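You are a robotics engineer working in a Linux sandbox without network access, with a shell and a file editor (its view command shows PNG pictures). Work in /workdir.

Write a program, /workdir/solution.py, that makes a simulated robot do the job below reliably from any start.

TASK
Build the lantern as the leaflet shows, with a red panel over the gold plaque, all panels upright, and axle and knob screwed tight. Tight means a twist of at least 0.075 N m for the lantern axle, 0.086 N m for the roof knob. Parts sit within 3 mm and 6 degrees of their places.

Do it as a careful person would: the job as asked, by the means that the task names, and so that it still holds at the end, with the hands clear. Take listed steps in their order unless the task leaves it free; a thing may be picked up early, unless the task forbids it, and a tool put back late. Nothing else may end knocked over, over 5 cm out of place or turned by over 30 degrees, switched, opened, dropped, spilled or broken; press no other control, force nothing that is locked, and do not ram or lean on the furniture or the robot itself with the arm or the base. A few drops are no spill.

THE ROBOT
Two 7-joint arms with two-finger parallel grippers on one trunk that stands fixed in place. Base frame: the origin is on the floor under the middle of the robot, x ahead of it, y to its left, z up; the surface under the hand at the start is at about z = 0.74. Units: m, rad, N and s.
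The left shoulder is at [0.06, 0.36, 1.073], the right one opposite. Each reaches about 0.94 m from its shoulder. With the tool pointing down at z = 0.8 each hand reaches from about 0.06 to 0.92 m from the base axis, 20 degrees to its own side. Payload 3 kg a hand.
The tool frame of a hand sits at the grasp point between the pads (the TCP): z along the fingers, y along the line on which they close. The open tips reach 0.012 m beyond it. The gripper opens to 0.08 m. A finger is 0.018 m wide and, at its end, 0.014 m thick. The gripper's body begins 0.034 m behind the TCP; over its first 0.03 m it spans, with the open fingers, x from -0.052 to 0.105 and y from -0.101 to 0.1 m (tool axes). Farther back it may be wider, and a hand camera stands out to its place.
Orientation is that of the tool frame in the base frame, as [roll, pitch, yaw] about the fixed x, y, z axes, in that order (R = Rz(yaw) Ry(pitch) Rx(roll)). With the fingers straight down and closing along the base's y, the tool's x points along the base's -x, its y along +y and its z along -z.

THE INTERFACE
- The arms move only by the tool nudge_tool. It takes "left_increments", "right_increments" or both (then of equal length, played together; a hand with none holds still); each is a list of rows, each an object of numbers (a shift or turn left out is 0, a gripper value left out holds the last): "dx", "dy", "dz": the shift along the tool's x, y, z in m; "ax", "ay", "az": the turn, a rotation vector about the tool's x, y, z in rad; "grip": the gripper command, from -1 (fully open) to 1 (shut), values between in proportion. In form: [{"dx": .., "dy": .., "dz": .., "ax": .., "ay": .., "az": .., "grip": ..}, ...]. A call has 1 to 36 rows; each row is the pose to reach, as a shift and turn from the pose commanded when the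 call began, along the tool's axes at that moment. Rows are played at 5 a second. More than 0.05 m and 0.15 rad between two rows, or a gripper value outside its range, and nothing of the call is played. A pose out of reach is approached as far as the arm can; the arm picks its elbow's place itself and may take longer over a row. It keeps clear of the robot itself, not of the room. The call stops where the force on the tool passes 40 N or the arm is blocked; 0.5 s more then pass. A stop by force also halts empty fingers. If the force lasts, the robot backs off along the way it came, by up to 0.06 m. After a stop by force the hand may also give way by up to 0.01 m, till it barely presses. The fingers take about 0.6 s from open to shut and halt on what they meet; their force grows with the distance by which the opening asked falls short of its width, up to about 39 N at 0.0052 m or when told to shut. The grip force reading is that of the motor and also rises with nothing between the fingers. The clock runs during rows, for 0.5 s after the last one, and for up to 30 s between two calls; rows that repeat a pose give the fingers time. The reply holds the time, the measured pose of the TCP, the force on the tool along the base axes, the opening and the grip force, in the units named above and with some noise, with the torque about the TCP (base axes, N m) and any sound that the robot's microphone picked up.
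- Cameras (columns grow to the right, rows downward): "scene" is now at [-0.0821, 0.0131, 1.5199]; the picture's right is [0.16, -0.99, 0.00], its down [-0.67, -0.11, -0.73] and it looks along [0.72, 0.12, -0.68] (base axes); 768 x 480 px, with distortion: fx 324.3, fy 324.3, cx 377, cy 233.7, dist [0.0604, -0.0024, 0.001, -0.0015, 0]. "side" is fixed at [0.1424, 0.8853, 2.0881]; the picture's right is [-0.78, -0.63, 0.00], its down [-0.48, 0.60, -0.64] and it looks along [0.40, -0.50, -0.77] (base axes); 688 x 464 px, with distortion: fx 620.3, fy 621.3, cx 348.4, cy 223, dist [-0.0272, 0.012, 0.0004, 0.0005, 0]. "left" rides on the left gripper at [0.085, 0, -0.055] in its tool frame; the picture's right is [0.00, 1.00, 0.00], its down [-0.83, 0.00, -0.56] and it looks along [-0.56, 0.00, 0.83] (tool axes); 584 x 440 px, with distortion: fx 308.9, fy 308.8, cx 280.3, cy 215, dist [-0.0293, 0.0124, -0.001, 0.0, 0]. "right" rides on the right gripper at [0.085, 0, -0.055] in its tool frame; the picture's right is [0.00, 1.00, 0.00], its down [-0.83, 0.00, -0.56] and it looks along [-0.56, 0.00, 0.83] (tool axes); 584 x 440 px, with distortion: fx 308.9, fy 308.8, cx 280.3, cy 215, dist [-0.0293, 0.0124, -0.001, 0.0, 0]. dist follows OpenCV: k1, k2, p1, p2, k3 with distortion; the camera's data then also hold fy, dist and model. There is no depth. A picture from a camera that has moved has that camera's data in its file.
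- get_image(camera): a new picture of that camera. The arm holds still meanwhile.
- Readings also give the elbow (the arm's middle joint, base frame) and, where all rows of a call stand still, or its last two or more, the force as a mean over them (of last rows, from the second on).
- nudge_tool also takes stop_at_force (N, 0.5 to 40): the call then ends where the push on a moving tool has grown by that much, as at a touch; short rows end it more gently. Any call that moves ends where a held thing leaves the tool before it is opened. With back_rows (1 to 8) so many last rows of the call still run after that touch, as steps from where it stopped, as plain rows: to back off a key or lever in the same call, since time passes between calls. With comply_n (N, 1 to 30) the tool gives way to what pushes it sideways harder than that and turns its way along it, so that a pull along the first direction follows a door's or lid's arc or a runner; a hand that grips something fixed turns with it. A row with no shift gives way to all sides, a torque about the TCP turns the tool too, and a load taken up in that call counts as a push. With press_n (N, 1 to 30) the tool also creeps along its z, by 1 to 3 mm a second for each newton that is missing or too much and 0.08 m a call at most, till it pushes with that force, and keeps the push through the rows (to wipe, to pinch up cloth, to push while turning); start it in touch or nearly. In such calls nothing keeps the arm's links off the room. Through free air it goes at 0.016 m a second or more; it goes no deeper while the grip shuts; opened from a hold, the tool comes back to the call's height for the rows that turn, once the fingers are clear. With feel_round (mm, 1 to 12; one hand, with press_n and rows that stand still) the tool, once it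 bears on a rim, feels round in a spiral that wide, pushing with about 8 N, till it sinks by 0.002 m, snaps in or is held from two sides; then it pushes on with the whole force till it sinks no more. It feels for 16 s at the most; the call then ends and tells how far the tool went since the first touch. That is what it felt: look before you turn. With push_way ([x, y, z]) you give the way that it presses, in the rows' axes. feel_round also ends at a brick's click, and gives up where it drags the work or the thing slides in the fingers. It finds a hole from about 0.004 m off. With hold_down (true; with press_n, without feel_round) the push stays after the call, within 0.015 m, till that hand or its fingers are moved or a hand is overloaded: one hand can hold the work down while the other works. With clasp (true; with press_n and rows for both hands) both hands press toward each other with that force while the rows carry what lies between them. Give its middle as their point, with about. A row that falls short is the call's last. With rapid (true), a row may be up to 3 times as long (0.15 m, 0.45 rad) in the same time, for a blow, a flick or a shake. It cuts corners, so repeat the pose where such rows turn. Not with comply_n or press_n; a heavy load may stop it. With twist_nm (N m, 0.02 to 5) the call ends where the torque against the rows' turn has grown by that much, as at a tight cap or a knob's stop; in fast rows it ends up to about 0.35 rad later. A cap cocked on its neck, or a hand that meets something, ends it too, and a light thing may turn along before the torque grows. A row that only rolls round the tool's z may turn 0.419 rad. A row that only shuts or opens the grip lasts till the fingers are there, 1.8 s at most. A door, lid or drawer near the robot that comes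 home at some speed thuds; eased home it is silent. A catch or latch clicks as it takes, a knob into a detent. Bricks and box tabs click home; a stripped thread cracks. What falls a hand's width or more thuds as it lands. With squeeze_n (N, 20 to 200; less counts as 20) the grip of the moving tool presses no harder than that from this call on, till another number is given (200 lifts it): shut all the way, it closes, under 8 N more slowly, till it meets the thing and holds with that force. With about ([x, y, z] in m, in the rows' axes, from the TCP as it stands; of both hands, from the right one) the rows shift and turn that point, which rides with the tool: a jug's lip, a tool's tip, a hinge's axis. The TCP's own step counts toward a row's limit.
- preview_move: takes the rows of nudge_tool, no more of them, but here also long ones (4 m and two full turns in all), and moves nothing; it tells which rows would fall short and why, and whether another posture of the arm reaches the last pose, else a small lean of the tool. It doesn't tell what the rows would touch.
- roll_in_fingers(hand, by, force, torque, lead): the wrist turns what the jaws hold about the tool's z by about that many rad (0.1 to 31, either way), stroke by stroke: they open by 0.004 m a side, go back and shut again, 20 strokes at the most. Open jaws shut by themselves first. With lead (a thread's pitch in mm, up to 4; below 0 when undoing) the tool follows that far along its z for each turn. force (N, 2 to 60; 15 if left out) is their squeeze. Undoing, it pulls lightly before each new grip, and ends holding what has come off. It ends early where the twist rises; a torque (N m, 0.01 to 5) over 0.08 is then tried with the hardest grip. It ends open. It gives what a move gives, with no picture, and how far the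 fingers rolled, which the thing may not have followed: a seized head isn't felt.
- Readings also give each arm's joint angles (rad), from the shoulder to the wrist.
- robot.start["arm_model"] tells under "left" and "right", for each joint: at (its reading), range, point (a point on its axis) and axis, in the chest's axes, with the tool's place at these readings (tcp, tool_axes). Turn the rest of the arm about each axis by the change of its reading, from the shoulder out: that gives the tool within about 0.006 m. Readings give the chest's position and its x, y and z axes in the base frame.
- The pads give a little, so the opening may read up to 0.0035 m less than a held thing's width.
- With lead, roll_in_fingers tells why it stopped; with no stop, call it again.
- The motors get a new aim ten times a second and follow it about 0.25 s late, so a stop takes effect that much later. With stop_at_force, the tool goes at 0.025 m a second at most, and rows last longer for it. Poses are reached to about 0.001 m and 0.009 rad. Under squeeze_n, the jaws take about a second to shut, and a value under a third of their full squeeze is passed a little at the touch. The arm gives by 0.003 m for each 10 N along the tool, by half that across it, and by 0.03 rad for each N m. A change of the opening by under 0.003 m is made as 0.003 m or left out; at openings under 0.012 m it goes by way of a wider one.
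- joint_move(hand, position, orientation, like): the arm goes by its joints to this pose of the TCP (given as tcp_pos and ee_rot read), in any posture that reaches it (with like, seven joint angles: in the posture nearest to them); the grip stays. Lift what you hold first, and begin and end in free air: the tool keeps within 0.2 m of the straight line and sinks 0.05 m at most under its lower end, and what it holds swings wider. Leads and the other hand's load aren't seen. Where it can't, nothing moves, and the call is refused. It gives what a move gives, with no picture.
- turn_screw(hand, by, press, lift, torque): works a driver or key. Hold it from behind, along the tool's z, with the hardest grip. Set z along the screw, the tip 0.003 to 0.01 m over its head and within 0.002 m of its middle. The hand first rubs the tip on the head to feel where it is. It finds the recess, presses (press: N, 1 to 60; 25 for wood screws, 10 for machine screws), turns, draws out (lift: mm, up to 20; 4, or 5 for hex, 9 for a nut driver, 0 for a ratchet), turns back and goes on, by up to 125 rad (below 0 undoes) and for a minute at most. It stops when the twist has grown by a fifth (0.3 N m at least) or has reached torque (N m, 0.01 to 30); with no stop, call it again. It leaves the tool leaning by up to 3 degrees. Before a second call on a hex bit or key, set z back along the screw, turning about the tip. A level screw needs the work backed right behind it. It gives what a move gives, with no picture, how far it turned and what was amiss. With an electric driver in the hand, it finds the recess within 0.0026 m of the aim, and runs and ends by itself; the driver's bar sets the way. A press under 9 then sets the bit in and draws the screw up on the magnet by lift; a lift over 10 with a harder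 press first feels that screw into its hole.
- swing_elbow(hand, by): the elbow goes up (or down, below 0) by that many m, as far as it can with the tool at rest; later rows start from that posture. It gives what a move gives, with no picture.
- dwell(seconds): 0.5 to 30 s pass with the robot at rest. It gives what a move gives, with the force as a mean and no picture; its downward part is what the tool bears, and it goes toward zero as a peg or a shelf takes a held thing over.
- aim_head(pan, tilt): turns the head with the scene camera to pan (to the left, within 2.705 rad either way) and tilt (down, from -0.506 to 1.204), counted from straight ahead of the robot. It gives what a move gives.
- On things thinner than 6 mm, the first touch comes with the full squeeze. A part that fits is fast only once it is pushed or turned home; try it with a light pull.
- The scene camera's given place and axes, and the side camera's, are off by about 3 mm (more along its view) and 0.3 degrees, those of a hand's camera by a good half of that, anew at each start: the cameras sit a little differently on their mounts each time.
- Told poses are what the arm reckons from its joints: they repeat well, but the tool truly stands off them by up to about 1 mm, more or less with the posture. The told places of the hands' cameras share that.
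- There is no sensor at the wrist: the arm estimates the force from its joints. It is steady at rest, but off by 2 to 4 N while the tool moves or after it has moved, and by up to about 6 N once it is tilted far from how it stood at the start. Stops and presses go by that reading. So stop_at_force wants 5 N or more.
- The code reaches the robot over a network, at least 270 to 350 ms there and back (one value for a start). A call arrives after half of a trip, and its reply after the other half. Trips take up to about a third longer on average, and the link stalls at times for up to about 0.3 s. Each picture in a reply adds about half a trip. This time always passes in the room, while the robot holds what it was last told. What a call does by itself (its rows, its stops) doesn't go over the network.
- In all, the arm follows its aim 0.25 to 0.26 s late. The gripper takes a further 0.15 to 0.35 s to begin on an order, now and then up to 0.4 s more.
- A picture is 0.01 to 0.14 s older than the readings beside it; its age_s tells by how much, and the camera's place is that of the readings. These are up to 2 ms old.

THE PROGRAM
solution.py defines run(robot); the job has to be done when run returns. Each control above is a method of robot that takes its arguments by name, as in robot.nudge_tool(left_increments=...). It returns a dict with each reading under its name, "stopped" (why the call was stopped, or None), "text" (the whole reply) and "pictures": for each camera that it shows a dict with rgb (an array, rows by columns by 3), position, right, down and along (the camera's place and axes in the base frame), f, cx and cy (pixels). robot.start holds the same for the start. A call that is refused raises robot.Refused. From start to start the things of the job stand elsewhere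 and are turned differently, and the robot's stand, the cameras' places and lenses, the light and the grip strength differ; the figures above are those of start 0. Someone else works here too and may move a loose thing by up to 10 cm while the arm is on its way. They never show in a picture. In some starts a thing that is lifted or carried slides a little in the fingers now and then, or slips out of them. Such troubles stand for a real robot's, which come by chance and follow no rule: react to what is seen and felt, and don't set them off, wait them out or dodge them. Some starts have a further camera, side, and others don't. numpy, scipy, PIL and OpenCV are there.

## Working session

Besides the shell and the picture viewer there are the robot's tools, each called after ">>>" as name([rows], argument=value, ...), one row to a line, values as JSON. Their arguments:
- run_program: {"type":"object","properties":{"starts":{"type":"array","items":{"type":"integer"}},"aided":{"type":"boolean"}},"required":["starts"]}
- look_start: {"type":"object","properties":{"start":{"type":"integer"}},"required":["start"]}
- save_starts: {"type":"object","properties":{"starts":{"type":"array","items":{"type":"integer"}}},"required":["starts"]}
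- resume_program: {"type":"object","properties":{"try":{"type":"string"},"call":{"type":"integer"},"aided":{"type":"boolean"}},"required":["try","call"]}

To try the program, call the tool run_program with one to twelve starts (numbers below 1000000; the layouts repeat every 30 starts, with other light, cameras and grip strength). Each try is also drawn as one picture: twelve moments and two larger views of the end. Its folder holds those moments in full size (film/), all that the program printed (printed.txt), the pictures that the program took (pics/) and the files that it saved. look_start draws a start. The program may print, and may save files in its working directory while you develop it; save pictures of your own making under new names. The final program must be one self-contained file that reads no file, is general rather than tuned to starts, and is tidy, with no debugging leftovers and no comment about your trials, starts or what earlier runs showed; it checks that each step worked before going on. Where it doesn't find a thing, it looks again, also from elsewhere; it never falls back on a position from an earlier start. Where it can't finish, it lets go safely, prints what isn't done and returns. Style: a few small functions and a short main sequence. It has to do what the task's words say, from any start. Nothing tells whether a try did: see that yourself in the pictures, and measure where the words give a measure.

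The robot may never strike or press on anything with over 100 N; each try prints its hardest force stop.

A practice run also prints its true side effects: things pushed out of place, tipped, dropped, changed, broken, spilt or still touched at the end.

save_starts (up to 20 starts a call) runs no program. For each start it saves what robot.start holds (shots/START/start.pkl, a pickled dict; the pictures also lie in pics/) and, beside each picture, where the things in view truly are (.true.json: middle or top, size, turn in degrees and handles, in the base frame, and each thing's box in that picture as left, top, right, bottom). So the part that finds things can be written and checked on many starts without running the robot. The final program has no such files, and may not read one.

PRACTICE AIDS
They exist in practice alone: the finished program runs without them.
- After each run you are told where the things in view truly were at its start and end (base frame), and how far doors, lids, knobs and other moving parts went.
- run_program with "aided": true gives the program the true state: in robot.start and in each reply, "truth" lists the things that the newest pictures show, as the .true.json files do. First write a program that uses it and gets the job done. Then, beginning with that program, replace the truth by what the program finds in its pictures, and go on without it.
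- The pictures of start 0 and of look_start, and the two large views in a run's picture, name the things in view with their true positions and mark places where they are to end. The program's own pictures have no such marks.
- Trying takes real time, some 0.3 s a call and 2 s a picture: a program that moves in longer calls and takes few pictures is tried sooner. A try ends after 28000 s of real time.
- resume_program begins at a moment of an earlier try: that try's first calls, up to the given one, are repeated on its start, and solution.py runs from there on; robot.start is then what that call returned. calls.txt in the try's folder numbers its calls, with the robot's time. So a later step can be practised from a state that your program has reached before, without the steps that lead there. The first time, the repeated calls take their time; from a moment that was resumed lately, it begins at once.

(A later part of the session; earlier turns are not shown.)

```bash
cd /workdir; cat src/e_search.py src/f_hand.py
```

```text
# ---------------------------------------------------------------- finding things by their colours

# red less green, blue less green and green, all counted from the table's colour, and how much each varies
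COLOURS = dict(table=((0, 0, -0.15), (0.055, 0.055, 0.22)), white=((0.16, -0.13, 0.25), (0.06, 0.06, 0.25)),
               wood=((0.55, -0.21, -1.35), (0.19, 0.11, 0.55)), red=((1.15, -0.2, -1.1), (0.27, 0.12, 0.6)),
               tan=((0.36, -0.47, -0.45), (0.09, 0.09, 0.45)), gold=((0.36, -0.92, -0.4), (0.14, 0.22, 0.55)),
               teal=((-0.4, -0.2, -0.6), (0.16, 0.12, 0.5)))
CELL = 0.004
GRID = np.stack(np.meshgrid(np.arange(0.3, 1.25, CELL), np.arange(-0.85, 0.85, CELL), [0], indexing="ij"), -1)[:, :, 0]


def classify(view):
    """For each of the colours, the pixels that have it."""
    pixels = view.project(GRID[50:175:2, 30:-30:2] + TABLE * Z)
    seen = sample(view.colour, pixels)[sample(view.free, pixels) > 0.99]
    blue = seen @ BLUER
    red, green, blue = cv2.split(view.colour - np.median(seen[blue > np.percentile(blue, 90) - 0.12], 0).astype(np.float32))
    tone = np.dstack([red - green, blue - green, green])
    gaps = np.array([norm((tone - middle) / spread) for middle, spread in COLOURS.values()])
    return {name: ((gap <= gaps.min(0)) & (gap < 3.5)) * view.free for name, gap in zip(COLOURS, gaps)}


class Map:
    """What colours several views give to the points over the table."""

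    def __init__(self, views):
        self.views, self.classes, self.layers = views, [classify(view) for view in views], {}

    def hide(self, bodies):
        self.views, self.layers = [view.without(*bodies) for view in self.views], {}

    def look_up(self, colour, points):
        """For each view, whether the points show the colour, and its say in that."""
        pixels = [view.project(points) for view in self.views]
        say = [sample(view.free, p) / (0.05 + norm(points - view.camera.p) ** 2) for view, p in zip(self.views, pixels)]
        return np.array([sample(classes[colour], p) for classes, p in zip(self.classes, pixels)]), np.array(say)

    def share(self, colour, points):
        shows, say = self.look_up(colour, points)
        return (shows * say).sum(0) / (say.sum(0) + 0.05)

    def layer(self, colour, z):
        if (colour, z) not in self.layers:
            self.layers[colour, z] = np.pad(self.share(colour, GRID + z * Z), 80).astype(np.float32)
        return self.layers[colour, z]

    def search(self, probes, yaws, allowed=1):
        """The pose on the table at which the probes (colour, points, weight) agree best, and how well."""
        best, (rows, columns) = (-1, None), GRID.shape[:2]
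        for yaw in yaws:
            score = np.zeros((rows, columns), np.float32)
            for colour, points, weight in probes:
                cells = ((standing((0, 0, 0), yaw) @ points)[:, :2] / CELL).round().astype(int) + 80
                for (i, j), z in zip(cells, points[:, 2]):
                    score += self.layer(colour, TABLE + z)[i:i + rows, j:j + columns] * np.float32(weight / len(points))
            score = cv2.GaussianBlur(score, (0, 0), 0.8) * allowed
            if score.max() > best[0]:
                best = score.max(), standing(GRID.reshape(-1, 3)[score.argmax()] + TABLE * Z, yaw)
        return best[1], best[0]


def lattice(xs, ys, zs):
    return np.array([(x, y, z) for x in xs for y in ys for z in zs], float)


def rim(x, y, z):
    return np.array([(a * x, b * y, z) for a in np.linspace(-1, 1, 5) for b in np.linspace(-1, 1, 5) if max(abs(a), abs(b)) == 1])


def hexagon(radius, z):
    return np.vstack([ring(radius, z, 6), ring(radius * 0.866, z, 6, PI / 6)])


POST_SLOTS = lattice((-0.033, 0.033), (-0.0425, 0.0325, 0.1075), [0.008])
AXLE_SLOT = np.array([-0.0225, -0.1075, 0.02])
RED_SLOTS, YELLOW_SLOTS = (lattice([x], (-0.052, 0, 0.052), [0.008]) for x in (-0.055, 0.055))
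CIRCLE, SIXTH = np.arange(72) * PI / 36, np.arange(12) * PI / 36
LOOKS = dict(  # probes, the yaws to try, the least agreement
    base=([("wood", np.vstack([hexagon(0.1, 0.02), hexagon(0.06, 0.02)]), 0.6), ("table", hexagon(0.13, 0.02), 0.4)], SIXTH, 0.7),
    roof=([("red", np.vstack([ring(0.088, 0.02, 6, PI / 6), ring(0.098, 0.02, 6, 0.12), ring(0.05, 0.02, 6, PI / 6)]), 0.6),
           ("table", hexagon(0.128, 0.02), 0.4)], SIXTH, 0.6),
    block=([("tan", rim(0.048, 0.125, 0.02), 0.57), ("table", rim(0.068, 0.146, 0.02), 0.43)], CIRCLE, 0.65),
    comb=([("tan", rim(0.094, 0.062, 0.02), 0.4), ("table", rim(0.115, 0.085, 0.02), 0.6)], CIRCLE, 0.5),
    leaflet=([("white", np.vstack([lattice([z / 2], np.linspace(-0.2, 0.2, 9), [z]) for z in (0.02, 0.125)]), 0.4),
              ("table", lattice([-0.02], np.linspace(-0.2, 0.2, 9), [0]), 0.3),
              ("table", lattice((0.02, 0.05), (-0.25, 0.25), [0]), 0.3)], np.arange(-2, 3) * PI / 36, 0.5),
    drum=([("teal", ring(0.022, 0.035, 8), 0.4), ("gold", ring(0.017, 0.07, 12), 0.3), ("teal", ring(0.02, 0.07, 12), 0.3)], [0], 0.35),
    lamp=([("white", ring(0.019, 0.02, 12), 0.6), ("table", ring(0.042, 0.02, 12), 0.4)], [0], 0.68),
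    knob=([("gold", ring(0.005, 0.02, 6), 0.6), ("table", ring(0.028, 0.02, 12), 0.4)], [0], 0.6))


def plain_mark(colour, chart, pose):
    """A panel is plain at its top and has a wavy band at its foot."""
    return chart.share(colour, (pose @ lattice(np.linspace(-0.024, 0.024, 9), [0], [0.111]))[None]).mean()


def vanes_mark(chart, pose):
    """The drum has vanes at its top and is plain at its foot."""
    shows, say = chart.look_up("teal", (pose @ ring(0.017, 0.07))[None])
    facing = [(pose.inverse() @ view.camera.p)[2] > 0.09 for view in chart.views]
    return 2 * ((0.55 - shows) * say)[facing].sum() / (say.sum() + 0.05)


def blotches(view, colour):
    """The pixels of a colour with the print that it encloses; steel, which mirrors the table, shows as thin lines."""
    classes = classify(view)
    if colour == "steel":
        grey = (45 * view.colour.mean(2)).astype(np.uint8)
        thin = cv2.absdiff(grey, cv2.medianBlur(grey, 2 * int(4 / (view.camera.p[2] - TABLE)) + 1)) > 3
        return thin * view.free * (sum(classes[name] for name in ("wood", "tan", "gold")) == 0)
    shows = classes[colour].astype(np.uint8)
    return cv2.drawContours(shows, cv2.findContours(shows, cv2.RETR_EXTERNAL, cv2.CHAIN_APPROX_SIMPLE)[0], -1, 1, -1)


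def covered(clues, pixels):
    """The sum of the clues within the outline of these pixels."""
    corners = cv2.convexHull(pixels.round().astype(np.int32))
    low, high = corners.min((0, 1)).clip(0), corners.max((0, 1)).clip(0) + 1
    patch = clues[low[1]:high[1], low[0]:high[0]]
    return patch[cv2.fillConvexPoly(np.zeros(patch.shape, np.uint8), corners - low, 1) > 0].sum() if patch.size else 0


def hunt(views, clues, part, places):
    """The pose near one of these places at which a part's outline covers the most clues, by random trial."""
    dice, points = np.random.default_rng(0), np.vstack(part.bodies) - part.middle

    def score(p, turns):
        bodies = p[:, None] + points @ turns.transpose(0, 2, 1)
        shows = [[covered(clue, pixels) for pixels in view.project(bodies)] for view, clue in zip(views, clues)]
        float_height = bodies[..., 2].min(1) - TABLE
        return [view.camera.p[2] - TABLE for view in views] @ np.array(shows) - 1e3 * np.maximum(float_height, -100 * float_height)
    turns = turn(dice.uniform(0, 2 * PI, (2000, 1)) * Z) @ turn(PI / 2 * np.array([X, Y, X, 0 * Z] * 500))
    p = places[dice.integers(len(places), size=2000)] + dice.normal(0, 0.015, (2000, 3))
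    p[:, 2] = TABLE - (points @ turns.transpose(0, 2, 1))[..., 2].min(1) + dice.exponential(0.01, 2000)
    scores = score(p, turns)
    for size, count in zip(np.geomspace(1, 0.05, 30), np.geomspace(60, 4, 30).astype(int)):
        parents = np.argsort(-scores)[:count].repeat(400 // count)
        jumps = dice.normal(0, size, (len(parents), 6)) * dice.uniform(0.1, 1, (len(parents), 1))
        jumps[::400 // count] = 0
        p, turns = p[parents] + 0.012 * jumps[:, :3], turn(0.3 * jumps[:, 3:]) @ turns[parents]
        scores = score(p, turns)
        best = scores.reshape(count, -1).argmax(1) + 400 // count * np.arange(count)
        p, turns, scores = p[best], turns[best], scores[best]
    return Pose(p[scores.argmax()], turns[scores.argmax()]) @ Pose(-part.middle)


# ---------------------------------------------------------------- a hand

def finger(opening, side):
    corners = ((0.009, 0, 0.012), (0.009, 0.014, 0.012), (0.011, 0, -0.036), (0.011, 0.028, -0.036))
    return np.array([(s * x, side * (opening / 2 + y), z) for s in (1, -1) for x, y, z in corners])


BALL = np.vstack([ring(np.sin(a), -np.cos(a), 1 + int(20 * np.sin(a))) for a in np.linspace(0, 1.8, 7)])
GRIPPER = np.vstack([lattice(np.linspace(-0.02, 0.02, 4), np.linspace(-0.1, 0.1, 16), [-0.036]),
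                     lattice((-0.03, 0.03), np.linspace(-0.1, 0.1, 14), (-0.055, -0.08, -0.11)),
                     lattice((-0.052, -0.04), (-0.016, 0, 0.016), (-0.046, -0.066, -0.086)),
                     [(x, y, z) for y in (-0.0125, 0, 0.0125) for x, z in
                      ((0.09, -0.052), (0.107, -0.072), (0.073, -0.063), (0.058, -0.075), (0.043, -0.085))]])


class Hand:
    def __init__(self, robot, name):
        self.robot, self.name, self.side = robot, name, 1 if name == "left" else -1
        self.shoulder = np.array([0.06, 0.36 * self.side, 1.073])
        self.aside = Pose((0.42, 0.5 * self.side, 1.12), down(0))
        self.held = self.hold = self.grip = None  # the part in the fingers, its pose in the tool frame, the grip on it
        self.read(robot.start)
        self.aim, self.failed_aims = self.pose, []
        view = View(robot.start["pictures"][name])
        self.mount = self.pose.inverse() @ view.camera
        pads, _ = best_fit([view], pads_shape, self.pose, [0.003] * 3 + [0] * 3, self.pose)
        self.camera_error = (self.pose.p - pads.p) @ view.camera.R

    def read(self, reply):
        self.pose = Pose(reply[self.name + "_tcp_pos"], Rotation.from_euler("xyz", reply[self.name + "_ee_rot"]).as_matrix())
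        self.opening = reply[self.name + "_opening"]
        self.angles = list(reply[self.name + "_joint angles"])
        return reply

    def look(self):
        picture = self.robot.get_image(camera=self.name)["pictures"][self.name]
        self.pose = View(picture).camera @ self.mount.inverse()
        return View(picture, self.camera_error)

    @property
    def bodies(self):
        """The fingers, the gripper's body and the camera, in the tool frame."""
        return [finger(self.opening, 1), finger(self.opening, -1),
                box(0.025, 0.1, -0.036, -0.15), box(0.052, 0.04, -0.046, -0.2), box(0.054, 0.014, -0.05, -0.09) + 0.054 * X]

    def hiding(self):
        """The bodies that ride in front of the hand's camera."""
        return [self.pose @ body for body in self.bodies[:2] + ([self.hold @ b for b in self.held.bodies] if self.held else [])]

    def twist(self, tool, near=None):
        """How far the wrist is turned at this pose of the tool."""
        near = -self.side * PI / 4 if near is None else near
        return near + wrap(bearing(tool.R[:, 1]) - PI / 2 - bearing(tool.p - self.shoulder) - near)

    def joints(self, tool):
        """The places of the last two joints."""
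        last = tool @ (0, 0, -0.207)
        outward = np.cross(np.cross(tool.R[:, 2], last - self.shoulder), tool.R[:, 2])
        return last, last - 0.088 * unit(outward)

    def stretch(self, tool):
        return norm(self.joints(tool)[1] - self.shoulder)

    def bend(self, tool):
        """The sine of the wrist's bend toward the robot; it bends only a little the other way."""
        line = self.joints(tool)[1] - self.shoulder
        upper, fore, length = 0.3266, 0.3928, norm(line)
        pitch = np.arccos(line[2] / length) + np.arccos(min((length ** 2 + fore ** 2 - upper ** 2) / (2 * length * fore), 1)) + 0.212
        return tool.R[:, 2] @ (np.cos(pitch) * heading(bearing(line)) - np.sin(pitch) * Z)

    def wrist(self, tool):
        """Points on the underside of the wrist."""
        last, before = self.joints(tool)
        forearm = before + 0.09 * unit(self.shoulder + 0.3 * Z - before)
        balls = (tool @ (0, 0, -0.14), 0.05), (last, 0.062), (before, 0.068), (forearm, 0.068)
        return np.vstack([middle + radius * BALL for middle, radius in balls])

    def body(self, tool, opening):
        """Points on the underside of the gripper and the wrist."""
        fingers = np.vstack([finger(opening, side) for side in (1, -1)])
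        fingers = np.vstack([fingers, (fingers + np.roll(fingers, 2, 0))[2::4] / 2, (fingers[1::4] + fingers[3::4]) / 2])
        return np.vstack([tool @ fingers, tool @ GRIPPER, self.wrist(tool)])

    def failure(self, what):
        """Notes that the last aim was a bad one."""
        self.failed_aims.append(self.aim)
        return Trouble(f"the {self.name} hand {what}")

    def nudge(self, rows, **options):
        reply = self.read(self.robot.nudge_tool(**{self.name + "_increments": rows}, **options))
        stopped = reply["stopped"] or ""
        if self.held and (self.opening < self.grip.width / 2 or "left the tool" in stopped):
            raise Trouble(f"the {self.held.name} has slipped out of the fingers")
        if stopped and not ("press_n" in options or "stop_at_force" in options and "changed by" in stopped):
            raise self.failure(stopped)
        return stopped

    def move(self, *poses, opening=None, pace=0.045, **options):
        """Goes through these poses of the tool; tells why it stopped short, if it did."""
        poses, grip = list(poses), {} if opening is None else {"grip": float(1 - min(opening, 0.08) / 0.04)}
        self.aim = poses[-1]
        for _ in range(6):
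            rows, last = [], self.pose
            while poses and len(rows) < 35:
                count = int(max(norm(poses[0].p - last.p) / pace, norm(rotvec(last.R.T @ poses[0].R)) / 0.135)) + 1
                last = between(last, poses[0], 1 / count)
                step = self.pose.inverse() @ last
                rows.append(dict(zip(("dx", "dy", "dz", "ax", "ay", "az"), np.r_[step.p, rotvec(step.R)].tolist()), **grip))
                if count == 1:
                    poses.pop(0)
                if norm(rotvec(step.R)) > 2.9:
                    break
            stopped = self.nudge(rows, **options)
            if stopped or not poses:
                return stopped
        raise self.failure("doesn't get on")

    def touch(self, goal, force=6):
        """Creeps toward goal; tells if it met something."""
        return self.move(goal, pace=0.0025, stop_at_force=force)

    def way_to(self, goal, count, detour=0.0):
        """Poses from here to goal, with the wrist turning within its range; detour bends the way to one side."""
        swing = (self.twist(goal) + bearing(goal.p - self.shoulder)
                 - self.twist(self.pose, self.side * self.angles[6]) - bearing(self.pose.p - self.shoulder))
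        way, first, last = goal.p - self.pose.p, tilt(self.pose.R), tilt(goal.R)
        return [Pose(self.pose.p + part * way + np.sin(PI * part) * detour * np.cross(Z, way),
                     turn(first + part * (last - first)) @ turn(part * swing * Z) @ turn(-first) @ self.pose.R)
                for part in np.linspace(0, 1, count)]

    def is_at(self, goal):
        return norm(self.pose.p - goal.p) < 0.015 and norm(rotvec(self.pose.R.T @ goal.R)) < 0.1

    def swing_over(self, goal):
        """Rises to free air and goes by the joints to an easy posture over goal."""
        start, end = (self.within_reach(Pose(at(pose.p, max(pose.p[2], FREE_AIR)), pose.R)) for pose in (self.pose, goal))
        self.move(start)
        easy = [-self.side * bearing(goal.p - self.shoulder), 0, 0, 1.8, 0, 1.1, self.side * self.twist(goal)]
        with suppress(self.robot.Refused):
            self.read(self.robot.joint_move(hand=self.name, position=end.p.tolist(), like=[float(angle) for angle in easy],
                                            orientation=Rotation.from_matrix(end.R).as_euler("xyz").tolist()))

    def follow(self, way, goal, cramp=2.2, **options):
        """Rises to the way, follows it and goes down to goal; an arm that sticks or winds up beyond cramp is unwound."""
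        way = [self.within_reach(pose) for pose in way]
        clear = [self.pose.shifted(0.025 * Z)] if way[0].p[2] > self.pose.p[2] + 0.03 else []
        self.move(*clear, *way, goal, **options)
        if not self.is_at(goal) or max(map(abs, self.angles[0:5:2])) > cramp:
            self.swing_over(goal)
            self.move(way[-1], way[-1], goal, **options)
        if not self.is_at(goal):
            raise self.failure(f"doesn't reach {goal.p.round(2)}")

    def travel(self, goal, height, **options):
        self.follow([Pose(at(pose.p, max(height, pose.p[2])), pose.R) for pose in self.way_to(goal, 4)], goal, **options)

    def go_aside(self):
        self.travel(self.aside, self.aside.p[2], cramp=1)

    def within_reach(self, tool):
        while self.stretch(tool) > 0.714:
            tool = tool.shifted(0.002 * unit(at(self.shoulder - tool.p, 0)))
        return tool

    def settle(self, tool, slack, point=(0, 0, 0)):
        """Brings a point of the tool frame to just where this pose puts it."""
        for part in (1, 0.7, 0.7):
            if norm((self.pose @ point - tool @ point) * (1, 1, 0.3)) > slack or norm(rotvec(self.pose.R.T @ tool.R)) > 0.015:
                self.move(between(self.pose, tool, part))

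    def open(self, opening):
        self.held = None
        self.nudge([{"grip": float(1 - min(opening, 0.08) / 0.04)}])

    def shut(self, force=200):
        self.nudge([{"grip": 1.0}], squeeze_n=force)

    def carrying(self, pose):
        """The pose of the tool that has the held part at this pose."""
        return pose @ self.hold.inverse()
```

```bash
cd /workdir; cat src/g_scene.py src/h_look.py
```

```text
# ---------------------------------------------------------------- the things on the table

def cylinder(radius, low, high, sides=12):
    return np.vstack([ring(radius, low, sides), ring(radius, high, sides)])


def across(width, heights, yaws=CIRCLE, out=0.0):
    """Grips across a part, best deep and at the first height; the camera is toward its foot or, in low grips, its top."""
    return [Grip(at(-(out + back) * heading(yaw), z), down(yaw + PI * up, PI * (up - 0.5)), width, 400 * back + 20 * (heights[0] - z) + 2 * up)
            for z in heights for up in {False, z < 0.03} for yaw in yaws for back in (0, 0.003, 0.006, 0.0095)]


class Thing:
    """shape gives its edges and bodies its bulk; a part is gripped across width, at grip over its foot."""

    def __init__(self, name, colour, shape, bodies, width=0, grip=0, yaws=ROUND, leans=(0,), **more):
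        self.name, self.colour, self.shape, self.bodies, self.width = name, colour, shape, bodies, width
        self.grips = [Grip((0, 0, grip + 0.003 * bool(lean)), down(yaw, lean), width) for lean in leans for yaw in yaws]
        self.points = np.vstack([np.linspace(body[:, None], body[::2], 7).reshape(-1, 3) for body in bodies])
        self.height = self.points[:, 2].max()
        self.middle, self.top = self.height / 2 * Z, [self.height * Z]
        self.pose = self.slot = self.seat = None  # in the room, in its rack, and on the base once it is there
        self.play = 0.003, 0.003, 0.05  # how far it may lean and turn where it stands
        self.squeeze, self.threaded, self.fallen = 200, False, False
        self.spin = 0.02  # how far it may turn as the fingers shut
        self.spots = []  # where its colour shows when a rack or the base bears it
        self.lying_grips = []
        self.rolls = [0]  # the turns about its axis that show other edges in the same outline
        self.top_mark = None  # tells how well pictures bear out which end is its top
        vars(self).update(more)


def all_things():
    knob_grips = [Grip((-0.004, 0, 0.013), down(yaw, level + lean), 0.025)
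                  for yaw, level in ((PI, PI / 2), (0, -PI / 2)) for lean in (0, -0.4, 0.4, 0.7)]
    things = [
        Thing("base", "wood", base_shape, [cylinder(0.112, 0, 0.022, 6)]),
        Thing("block", "tan", block_shape, [box(0.056, 0.134, 0, 0.02)]),
        Thing("comb", "tan", comb_shape, [box(0.1, 0.069, 0, 0.024)]),
        Thing("leaflet", "white", None, [box(0.03, 0.21, 0, z) + z / 2 * X for z in (0.06, 0.14, 0.22, 0.32)]),
        Thing("roof", "red", roof_shape, [cylinder(0.112, 0, 0.02, 6), cylinder(0.08, 0, 0.035, 6), cylinder(0.015, 0, 0.055)],
              0.029, 0.049, leans=(0, 0.35, 0.55, 0.72), top=ring(0.065, 0.024, 6, PI / 6), spin=0.12, spots=LOOKS["roof"][0][0][1]),
        Thing("drum", "teal", drum_shape, [cylinder(0.029, 0, 0.073)], 0.055, 0.06, leans=(0, 0.4), squeeze=20,
              lying_grips=across(0.055, [0.02]), top_mark=vanes_mark),
        Thing("lamp", "white", lamp_shape, [cylinder(0.027, 0, 0.022)], 0.054, 0.0145, leans=(0, 0.4), squeeze=20),
        Thing("knob", "gold", knob_shape, [KNOB_BODY], 0.025, 0.016, threaded=True, lying_grips=knob_grips),
        Thing("axle", "steel", axle_shape, [cylinder(0.007, 0, 0.041), cylinder(0.004, 0, 0.1875)], 0.0075, 0.168,
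              slot=("block", AXLE_SLOT), threaded=True, lying_grips=across(0.0135, (0.031, 0.02)))]
    post_grips = across(0.0235, (0.07, 0.05, 0.028, 0.015))
    things += [Thing(f"post {k + 1}", "wood", post_shape, [cylinder(0.012, 0, 0.139)], 0.0235, 0.127, SIXTHS + PI / 6,
                     slot=("block", slot), lying_grips=post_grips, rolls=SIXTHS / 3, spots=lattice([0], [0], (0.062, 0.118)))
               for k, slot in enumerate(POST_SLOTS)]
    panel_grips = across(0.075, (0.06, 0.04, 0.02), (PI / 2, -PI / 2)) + across(0.005, (0.06, 0.04, 0.02), (0, PI), 0.026)
    for name, colour, slots, contrast in (("red", "red", RED_SLOTS, -REDDER), ("yellow", "gold", YELLOW_SLOTS, -GOLDEN)):
        things += [Thing(f"{name} panel {k + 1}", colour, partial(panel_shape, contrast=contrast), [box(0.0375, 0.0025, 0, 0.123)],
                         0.005, 0.113, (0, PI), slot=("comb", slot), play=(0.035, 0.003, 0.05), lying_grips=panel_grips,
                         top_mark=partial(plain_mark, colour), spots=lattice((-0.03, 0, 0.03), [0], (0.062, 0.118)))
                   for k, slot in enumerate(slots)]
    return {thing.name: thing for thing in things}


def cells(points):
    """Rows and columns of the grid under these points."""
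    index = np.clip(((points[:, :2] - GRID[0, 0, :2]) / CELL).round().astype(int), 0, np.array(GRID.shape[:2]) - 1)
    return index[:, 0], index[:, 1]


def relief(things):
    """How high these things stand over each cell of the grid."""
    heights = np.zeros(GRID.shape[:2], np.float32)
    for points in sorted((thing.pose @ body for thing in things for body in thing.bodies), key=lambda p: p[:, 2].max()):
        cv2.fillConvexPoly(heights, cv2.convexHull(np.c_[cells(points)[::-1]].astype(np.int32)), points[:, 2].max())
    return heights


def distance_to(mask):
    return CELL * cv2.distanceTransform((~mask).astype(np.uint8), cv2.DIST_L2, 5)


class Room:
    """Tells how awkward poses of a hand are among some things."""

    def __init__(self, things):
        self.heights = relief(things)
        self.grown = [(n * CELL, cv2.dilate(self.heights, cv2.getStructuringElement(cv2.MORPH_ELLIPSE, (2 * n + 1,) * 2))) for n in (1, 2, 3, 5, 8)]

    def cost(self, hand, tool, opening):
        stretch, twist = hand.stretch(tool), abs(hand.twist(tool) + hand.side * PI / 4)
        if not 0.3 < stretch < 0.7165 or twist + 0.7 * norm(tool.R[:2, 2]) > 2.6 or (bend := hand.bend(tool)) < -0.42:
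            return np.inf
        points, wrist = hand.body(tool, opening), hand.wrist(tool)
        under = cells(points)
        if (points[:, 2] < np.maximum(self.grown[0][1][under], TABLE - 0.001)).any() or (wrist[:, 2] < self.grown[2][1][cells(wrist)]).any():
            return np.inf
        close = np.array([(points[:, 2] < heights[under] + margin).sum() for margin, heights in self.grown])
        failures = sum(norm((aim.p - tool.p)[:2]) < 0.03 and (aim.R * tool.R).sum() > 2.9 for aim in hand.failed_aims)
        return (np.sqrt(close) @ (0, 1, 0.5, 0.2, 0.06) + 60 * max(stretch - 0.68, 0) + 3 * max(twist - 2.2, 0) + 4 * failures
                + 4 * max(-bend, 0) + 0.25 * abs(hand.twist(tool)) + 1.5 * norm(tool.R[:2, 2]) + 4 * max(-hand.side * tool.p[1], 0))

    def raised(self, hand, way):
        """The way, raised so that the hand and what it holds pass over everything."""
        load = hand.hold @ hand.held.points
        points = [np.vstack([hand.body(tool, hand.opening), tool @ load]) for tool in way]
        need = np.array([tool.p[2] + (np.maximum(self.grown[3][1][cells(p)], TABLE) + 0.03 - p[:, 2]).max() for tool, p in zip(way, points)])
        steps = np.arange(len(way))
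        heights = (np.maximum(need, [tool.p[2] for tool in way]) - 0.016 * (abs(steps[:, None] - steps) - 1).clip(0)).max(1)
        return [Pose(at(tool.p, z), tool.R) for tool, z in zip(way, heights)]


class Scene:
    """The robot's hands and what it knows of the table."""

    def __init__(self, robot):
        self.robot, self.things = robot, all_things()
        self.hands = [Hand(robot, name) for name in ("left", "right")]
        self.base = self.things["base"]
        self.table_edge = self.bare = None  # for each cell: how far inside the table's edge it is, whether it shows bare
        self.plaque_known = False
        self.busy = None  # the part that was last reached for
        self.rechecked = False  # whether the table was looked over anew for this try of a step

    def others(self, *things):
        return [thing for thing in self.things.values() if thing.pose and thing not in things and not self.holder(thing)]

    def holder(self, part):
        return next((hand for hand in self.hands if hand.held is part), None)

    def parts(self, kind):
        return [thing for thing in self.things.values() if kind in thing.name]

    def riders(self, thing):
        """The parts that a rack or the base bears, each with its pose on it."""
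        if thing is self.base:
            return [(part, part.seat) for part in self.things.values() if part.seat]
        return [(part, Pose(part.slot[1])) for part in self.things.values() if part.slot and part.slot[0] == thing.name]

    def nearest_hand(self, part):
        return min(self.hands, key=lambda hand: norm(hand.pose.p - part.pose.p))

    def put(self, thing, pose):
        """Notes where a thing stands, and with it the parts that it bears."""
        thing.pose = pose
        for part, place in self.riders(thing):
            part.pose = pose @ place

    def travel(self, hand, goal, opening=None):
        """Sends the other hand aside and takes this one to goal, above all that stands on the table."""
        for other in self.hands:
            if other is not hand and not other.held and norm(other.pose.p - other.aside.p) > 0.05:
                other.go_aside()
        self.cross(hand, goal, opening)

    def cross(self, hand, goal, opening=None):
        if hand.held:
            return self.carry(hand, goal)
        near = distance_to_way(hand.pose.p, goal.p) < 0.17
        hand.travel(goal, max(relief(self.others(self.things["leaflet"]))[near].max(), TABLE + 0.1) + 0.045, opening=opening)

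    def carry(self, hand, goal):
        """Carries the held part to goal at an easy pace, over the table and no higher than things need."""
        def risk(way):
            places = np.array([pose.p for pose in way])
            return places[:, 2].mean() + 0.1 * norm(np.diff(places, axis=0)).sum() + 3 * (0.08 - self.table_edge[cells(places)]).clip(0).mean()
        room, count = Room(self.others()), 4 + int(norm(goal.p - hand.pose.p) / 0.016)
        way = min((room.raised(hand, hand.way_to(goal, count, detour)) for detour in (0, -0.15, 0.15, -0.3, 0.3)), key=risk)
        hand.follow(2 * way[:1] + way + way[-1:], goal, pace=0.022)  # repeated poses keep the corners square

    def plan(self, part, places, grips):
        """The best hand, grip and place for taking a part to one of these places."""
        room, best = Room(self.others(part)), (np.inf,)
        for hand in self.hands:
            picks = [(room.cost(hand, part.pose @ grip, grip.opening) + grip.cost, grip) for grip in grips]
            for cost, grip in sorted(picks, key=lambda pick: pick[0]):
                for place in places if cost < best[0] else ():
                    swing = abs(hand.twist(place @ grip) - hand.twist(part.pose @ grip))
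                    total = cost + room.cost(hand, place @ grip, grip.opening) + 0.15 * swing
                    best = min(best, (total, hand, grip, place), key=lambda option: option[0])
        if best[0] == np.inf:
            raise OutOfReach(f"no hand gets at the {part.name}")
        return best[1:]


def distance_to_way(first, last):
    """For each cell, how far it is from the straight way between two points."""
    way, offset = (last - first)[:2], GRID[..., :2] - first[:2]
    return norm(offset - np.clip(offset @ way / (way @ way + 1e-9), 0, 1)[..., None] * way)


# ---------------------------------------------------------------- looking

LYING = turn(PI / 2 * Y)
LEAST_SHARE = 0.35  # of its edges, for a part to count as found
LOOKOUTS = ((0.66, 0.28), (0.66, -0.2)), ((0.6, 0.5), (0.64, -0.05)), ((0.64, 0.05), (0.6, -0.5))


def fit_standing(views, shape, play, pose, reach):
    """Fits a thing that rests on something, within about reach of this pose."""
    return best_fit(views, shape, pose, (reach, reach, 0.0008, *play), standing(pose.p, pose.yaw))


def fit_knob(views, knob, middle):
    """The knob, standing or lying any way round this point."""
    poses = [standing(at(middle, TABLE))] + [Pose(at(middle - 0.014 * heading(a), TABLE + 0.0122), turn(a * Z) @ LYING) for a in ROUND]
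    tries = [fit(views, knob.shape, pose, (0.004, 0.004, 0, 0, 0, 0.15), Pose(at(middle, TABLE))) for pose in poses]
    return max(tries, key=lambda result: result[1])


def near(point, reach):
    return norm(GRID[..., :2] - point[:2]) < reach


def find(scene, chart, thing, allowed):
    """Searches the chart for a thing with the parts that show on it, and notes its place."""
    probes, yaws, least = LOOKS[thing.name]
    shape, riders = thing.shape, [(part, place) for part, place in scene.riders(thing) if len(part.spots) and not part.fallen]
    riders = [(part, place) for part, place in riders if part.name == "roof"] or riders
    if riders:
        probes = [(colour, points, weight / 2) for colour, points, weight in probes]
        probes += [(part.colour, place @ part.spots, 0.5 / len(riders)) for part, place in riders]
    if thing is scene.base and thing.pose:
        yaws = thing.pose.yaw + np.arange(-6, 6) * PI / 36
    if thing is scene.base and riders:
        shape = group((shape, Pose((0, 0, 0))), *[(part.shape, place) for part, place in riders])
        allowed, least = allowed & near(thing.pose.p, 0.15), 0.45
    pose, score = chart.search(probes, yaws, allowed)
    close = [view for view in chart.views if view.camera.p[2] < 1.35]
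    if thing.name == "knob":
        pose, share = fit_knob(close, thing, pose.p)
    elif shape:
        pose, share = fit_standing(close, shape, thing.play, pose, 0.005)
        if thing.pose and (again := fit_standing(close, shape, thing.play, thing.pose, 0.003))[1] > max(share - 0.1, 0.3):
            pose, share = again
        pose = standing(at(pose.p, TABLE), pose.yaw)
    found = score > least or shape and share > 0.45 and score > 0.6 * least
    if found:
        scene.put(thing, pose)
    return found


def find_plaque(scene, chart):
    """Turns the base's frame so that the plaque lies between its sockets 0 and 1."""
    spots = lattice((0.098, 0.0995), np.linspace(-0.018, 0.018, 7), [0.0195])
    gold = [chart.share("gold", (scene.base.pose @ standing((0, 0, 0), a + PI / 6) @ spots)[None]).mean() for a in SIXTHS]
    if max(gold) > 0.25 + sorted(gold)[-2]:
        scene.put(scene.base, scene.base.pose @ standing((0, 0, 0), SIXTHS[np.argmax(gold)]))
        scene.plaque_known = True


def find_table(scene, chart):
    shows, say = chart.look_up("table", GRID + TABLE * Z)
    scene.bare = (shows * (say > 0)).max(0) > 0.5
    inner = distance_to(chart.share("table", GRID + TABLE * Z) < 0.5) > 0.014
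    _, patches, sizes, _ = cv2.connectedComponentsWithStats(inner.astype(np.uint8))
    largest = (patches == 1 + sizes[1:, cv2.CC_STAT_AREA].argmax()).astype(np.uint8)
    top = cv2.fillConvexPoly(largest, cv2.convexHull(cv2.findNonZero(largest)), 1)
    scene.table_edge = distance_to(top == 0) + 0.01 * top


def survey(scene, all_round=False):
    """Finds all that stands on the table; for what it misses it looks again from elsewhere. Gives the hands' views."""
    views = []
    for spots in LOOKOUTS:
        for hand, spot in sorted(zip(scene.hands, spots), key=lambda move: abs(move[0].pose.p[1]) - abs(move[1][1])):
            scene.cross(hand, hand.within_reach(Pose((*spot, 1.12), down(0, 0.35))), None if hand.held else 0.08)
        views += [hand.look().without(*hand.hiding()) for hand in scene.hands]
        if all_round and spots != LOOKOUTS[-1]:
            continue
        chart = Map(views + [View(scene.robot.get_image(camera="scene")["pictures"]["scene"])])
        find_table(scene, chart)
        missing, found = [], []
        for thing in map(scene.things.get, LOOKS):
            if thing.seat or thing.fallen or scene.holder(thing):
                continue
            if thing.name == "drum":
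                chart.hide([part.pose @ body for bearer in found for part, _ in scene.riders(bearer) for body in part.bodies])
            needed = thing.width or thing is scene.base or any(not part.fallen for part, _ in scene.riders(thing))
            if not find(scene, chart, thing, (scene.table_edge > 0) & (relief(found) == 0)) and needed:
                missing.append(thing.name)
            elif thing.pose:
                found.append(thing)
        if "base" not in missing and not any(part.seat for part in scene.parts("post")):
            find_plaque(scene, chart)
        if not missing and scene.plaque_known:
            return views
    raise Trouble("can't find the " + " or the ".join(missing or ["plaque"]))


def clear_view(scene, hand, thing):
    """A new view, less the hand and the tall things that stand before this one."""
    view = hand.look()

    def distance(other):
        return norm((other.pose.p - view.camera.p)[:2])
    before = [other for other in scene.others(thing) if other.width and other.height > 0.05 and distance(other) < distance(thing) - 0.01]
    fingers = [other.pose @ body for other in scene.hands if other.held is thing for body in other.bodies[:2]]
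    return view.without(*hand.hiding(), *fingers, *[other.pose @ body for other in before for body in other.bodies])


def see(scene, hand, part, reach):
    """Finds a part close to where it is thought to be."""
    views = [clear_view(scene, hand, part)]
    close, wide = (fit_standing(views, part.shape, part.play, part.pose, k * reach) for k in (1, 3))
    pose, share = wide if wide[1] > close[1] + 0.15 else close
    if share < 0.3:
        raise Trouble(f"the {part.name} isn't seen where it was")
    part.pose = pose


def see_held(hand, view):
    """Finds how the held part sits in the fingers now."""
    part, pose = hand.held, hand.pose @ hand.hold
    out = unit(np.cross(hand.pose.R[:, 1], pose.R[:, 2]))
    frame = Pose(hand.pose.p, np.c_[out, np.cross(pose.R[:, 2], out), pose.R[:, 2]])
    close = best_fit([view], part.shape, pose, (0.001, 0.0004, 0.0015, 0.004, 0.01, part.spin), frame)
    wide = best_fit([view], part.shape, pose, (0.002, 0.0004, 0.007, 0.004, 0.025, 2 * part.spin), frame)
    pose, share = wide if wide[1] > close[1] + 0.08 else close
    if share < 0.25:
        raise Trouble(f"the {part.name} isn't seen in the fingers")
    hand.hold = hand.pose.inverse() @ pose


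def see_lantern(scene, views, marks, point):
    """Finds the base by these marks; its pose is noted so that this point of it comes out right."""
    base = scene.base
    pose, share = best_fit(views, marks, base.pose, (0.003, 0.003, 0.0005, 0.002, 0.002, 0.025))
    if share < (0.15 if scene.rechecked else 0.25):
        raise Trouble("the lantern isn't seen where it was")
    scene.put(base, standing(at(pose @ point - turn(pose.yaw * Z) @ point, TABLE), pose.yaw))


def look_over(scene, thing, stands, count=1):
    """Views of a thing from above and from different sides; stands are the camera's distances and leans, the best first."""
    room, views = Room(scene.others()), []
    options = [(room.cost(hand, tool, 0.08) + 2 * rank, hand, yaw, tool)
               for rank, (distance, lean) in enumerate(stands) for hand in scene.hands for yaw in ROUND
               for tool in [Pose(thing.pose @ thing.middle, down(yaw, lean)) @ Pose(-(hand.mount @ (distance * Z)))]]
    options = sorted((option for option in options if option[0] < np.inf), key=lambda option: option[0])
    if not options:
        raise OutOfReach(f"no hand gets over the {thing.name}")
    while options and len(views) < count:
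        _, hand, yaw, tool = min(options, key=lambda option: option[0] + 2 * bool(views and option[1] is not hand))
        scene.travel(hand, tool, 0.08)
        views.append(hand.look().without(*hand.hiding()))
        options = [option for option in options if abs(wrap(option[2] - yaw)) > 1.4]
    return views


def clues_to(scene, view, part):
    """For each pixel: 1 where the part's colour shows unexplained, below 0 where it doesn't show, 0 where it may be hidden."""
    def beside(things, pixels=7):
        return cv2.erode(view.without(*[thing.pose @ body for thing in things for body in thing.bodies]).free, np.ones((pixels, pixels)))
    others = scene.others(part)
    alike = [thing for thing in others if thing.width or part.colour == thing.colour]
    on_table = 1 - view.without(GRID[scene.table_edge > 0] + TABLE * Z).free
    unexplained = beside(alike) * beside([thing for thing in others if not thing.shape], 45) * on_table
    in_sight = beside([thing for thing in others if thing.height > 0.05])
    return np.where(blotches(view, part.colour), unexplained, -in_sight * (0.3 if part.colour == "steel" else 1))


def at_rest(part, pose):
    """The pose, set square on the table if it is nearly so."""
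    up = unit(pose.R[2] * (abs(pose.R[2]) > 0.2))
    square = Pose(pose @ part.middle, turn(np.cross(pose.R @ up, Z)) @ pose.R) @ Pose(-part.middle)
    height = (square @ part.points)[:, 2].min() - TABLE
    return square.shifted(-height * Z) if height < 0.004 else pose


def rests(part, middle):
    """The ways in which a stubby part, whose outline tells little, may stand or lie at this point."""
    turns = [np.eye(3)] + [turn(a * Z) @ LYING for a in CIRCLE[:36:2]] if part.height < 0.1 else []
    return [at_rest(part, Pose(at(middle, TABLE), R) @ Pose(-part.middle)) for R in turns]


def fit_any_way(views, part, poses, flips=(0, PI)):
    """Fits a part near one of these poses, with either end up and any way round; gives its pose and the share."""
    chart, spread = Map(views), (0.003, 0.003, 0.003, 0.04, 0.04, 0.04)

    def merit(result):
        return result[1] + 0.05 * result[0].R[2, 2] + (0.5 * part.top_mark(chart, result[0]) if part.top_mark else 0)
    ways = [pose @ Pose(part.middle, turn(flip * Y) @ turn(roll * Z)) @ Pose(-part.middle)
            for pose in poses for flip in flips for roll in part.rolls]
    spread = spread[:5] + (0.15 if len(part.rolls) > 1 else 0.04,)
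    pose, share = max((best_fit(views, part.shape, way, spread, way @ Pose(part.middle)) for way in ways), key=merit)
    for _ in range(2):
        pose, share = best_fit(views, part.shape, pose, spread, pose @ Pose(part.middle))
    return pose, share


def locate(scene, part, far_views):
    """Finds a part however it has fallen: roughly in the far views or where it was last, then closely from above."""
    guesses, best, part.fallen = [part.pose], (part.pose, LEAST_SHARE), True
    if far_views:
        clues = [clues_to(scene, view, part) for view in far_views]
        votes = sum(sample(clue.clip(0), view.project(GRID + (TABLE + 0.02) * Z)) for view, clue in zip(far_views, clues))
        votes = cv2.blur(votes, (3, 3)) * (scene.table_edge > 0)
        guesses.insert(int(bool(part.seat or part.slot)), hunt(far_views, clues, part, GRID[votes >= 0.4 * votes.max()]))
    for part.pose in guesses:
        with suppress(OutOfReach):
            views = look_over(scene, part, ((0.22, 0.2), (0.3, 0.2), (0.25, -0.25), (0.35, -0.25)), 3)
            outline_at = hunt(views, [clues_to(scene, view, part) for view in views], part, (part.pose @ part.middle)[None])
            result = fit_any_way(views, part, [outline_at, part.pose] + rests(part, outline_at @ part.middle))
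            best = max(best, result, key=lambda option: option[1])
        if best[1] > 0.5:
            break
    part.pose = best[0]
    if best[1] == LEAST_SHARE:
        raise Trouble(f"the {part.name} can't be found")
    part.pose, part.slot, part.play = at_rest(part, part.pose), None, (0.01, 0.01, 0.05)
    if part.name == "knob":  # its grips count on its x axis pointing down
        part.pose = part.pose @ standing((0, 0, 0), bearing(-part.pose.R[2]))


def height_over_seat(scene, views, part, doubt=0.0):
    """How far above its seat a part is seen, or None; away from the seat it has to match better by doubt."""
    seat, reach = scene.base.pose @ part.seat, 0.001 * len(views)
    shape, least = (panel_top_shape, 0.42) if "panel" in part.name else (part.shape, 0.25)
    tries = [best_fit(views, shape, seat.shifted(z * Z), (reach, reach, 0.003, 0.004, 0.004, 0.02)) for z in (0, 0.008, 0.016, 0.025, 0.034)]
    pose, share = max(tries, key=lambda result: result[1] - doubt * (result[0].p[2] > seat.p[2] + 0.004))
    part.pose = pose if share > least else seat
    return pose.p[2] - seat.p[2] if share > least else None


def views_round(scene, hand, part):
    """Two views of a part on the lantern from above: with the hand as it is turned, and a quarter turn on."""
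    top = at(part.pose.p, max(part.pose.p[2] + part.height + 0.025, TABLE + AXLE_TOP + 0.025))
    yaw, views = bearing(hand.pose.R[:, 1]) - PI / 2, []
    for quarter in (0, np.copysign(PI / 2, hand.twist(Pose(top, down(yaw))) + hand.side * PI / 4)):
        scene.travel(hand, hand.within_reach(Pose(top, down(yaw - quarter))), 0.05)
        views.append(clear_view(scene, hand, part))
    return views
```

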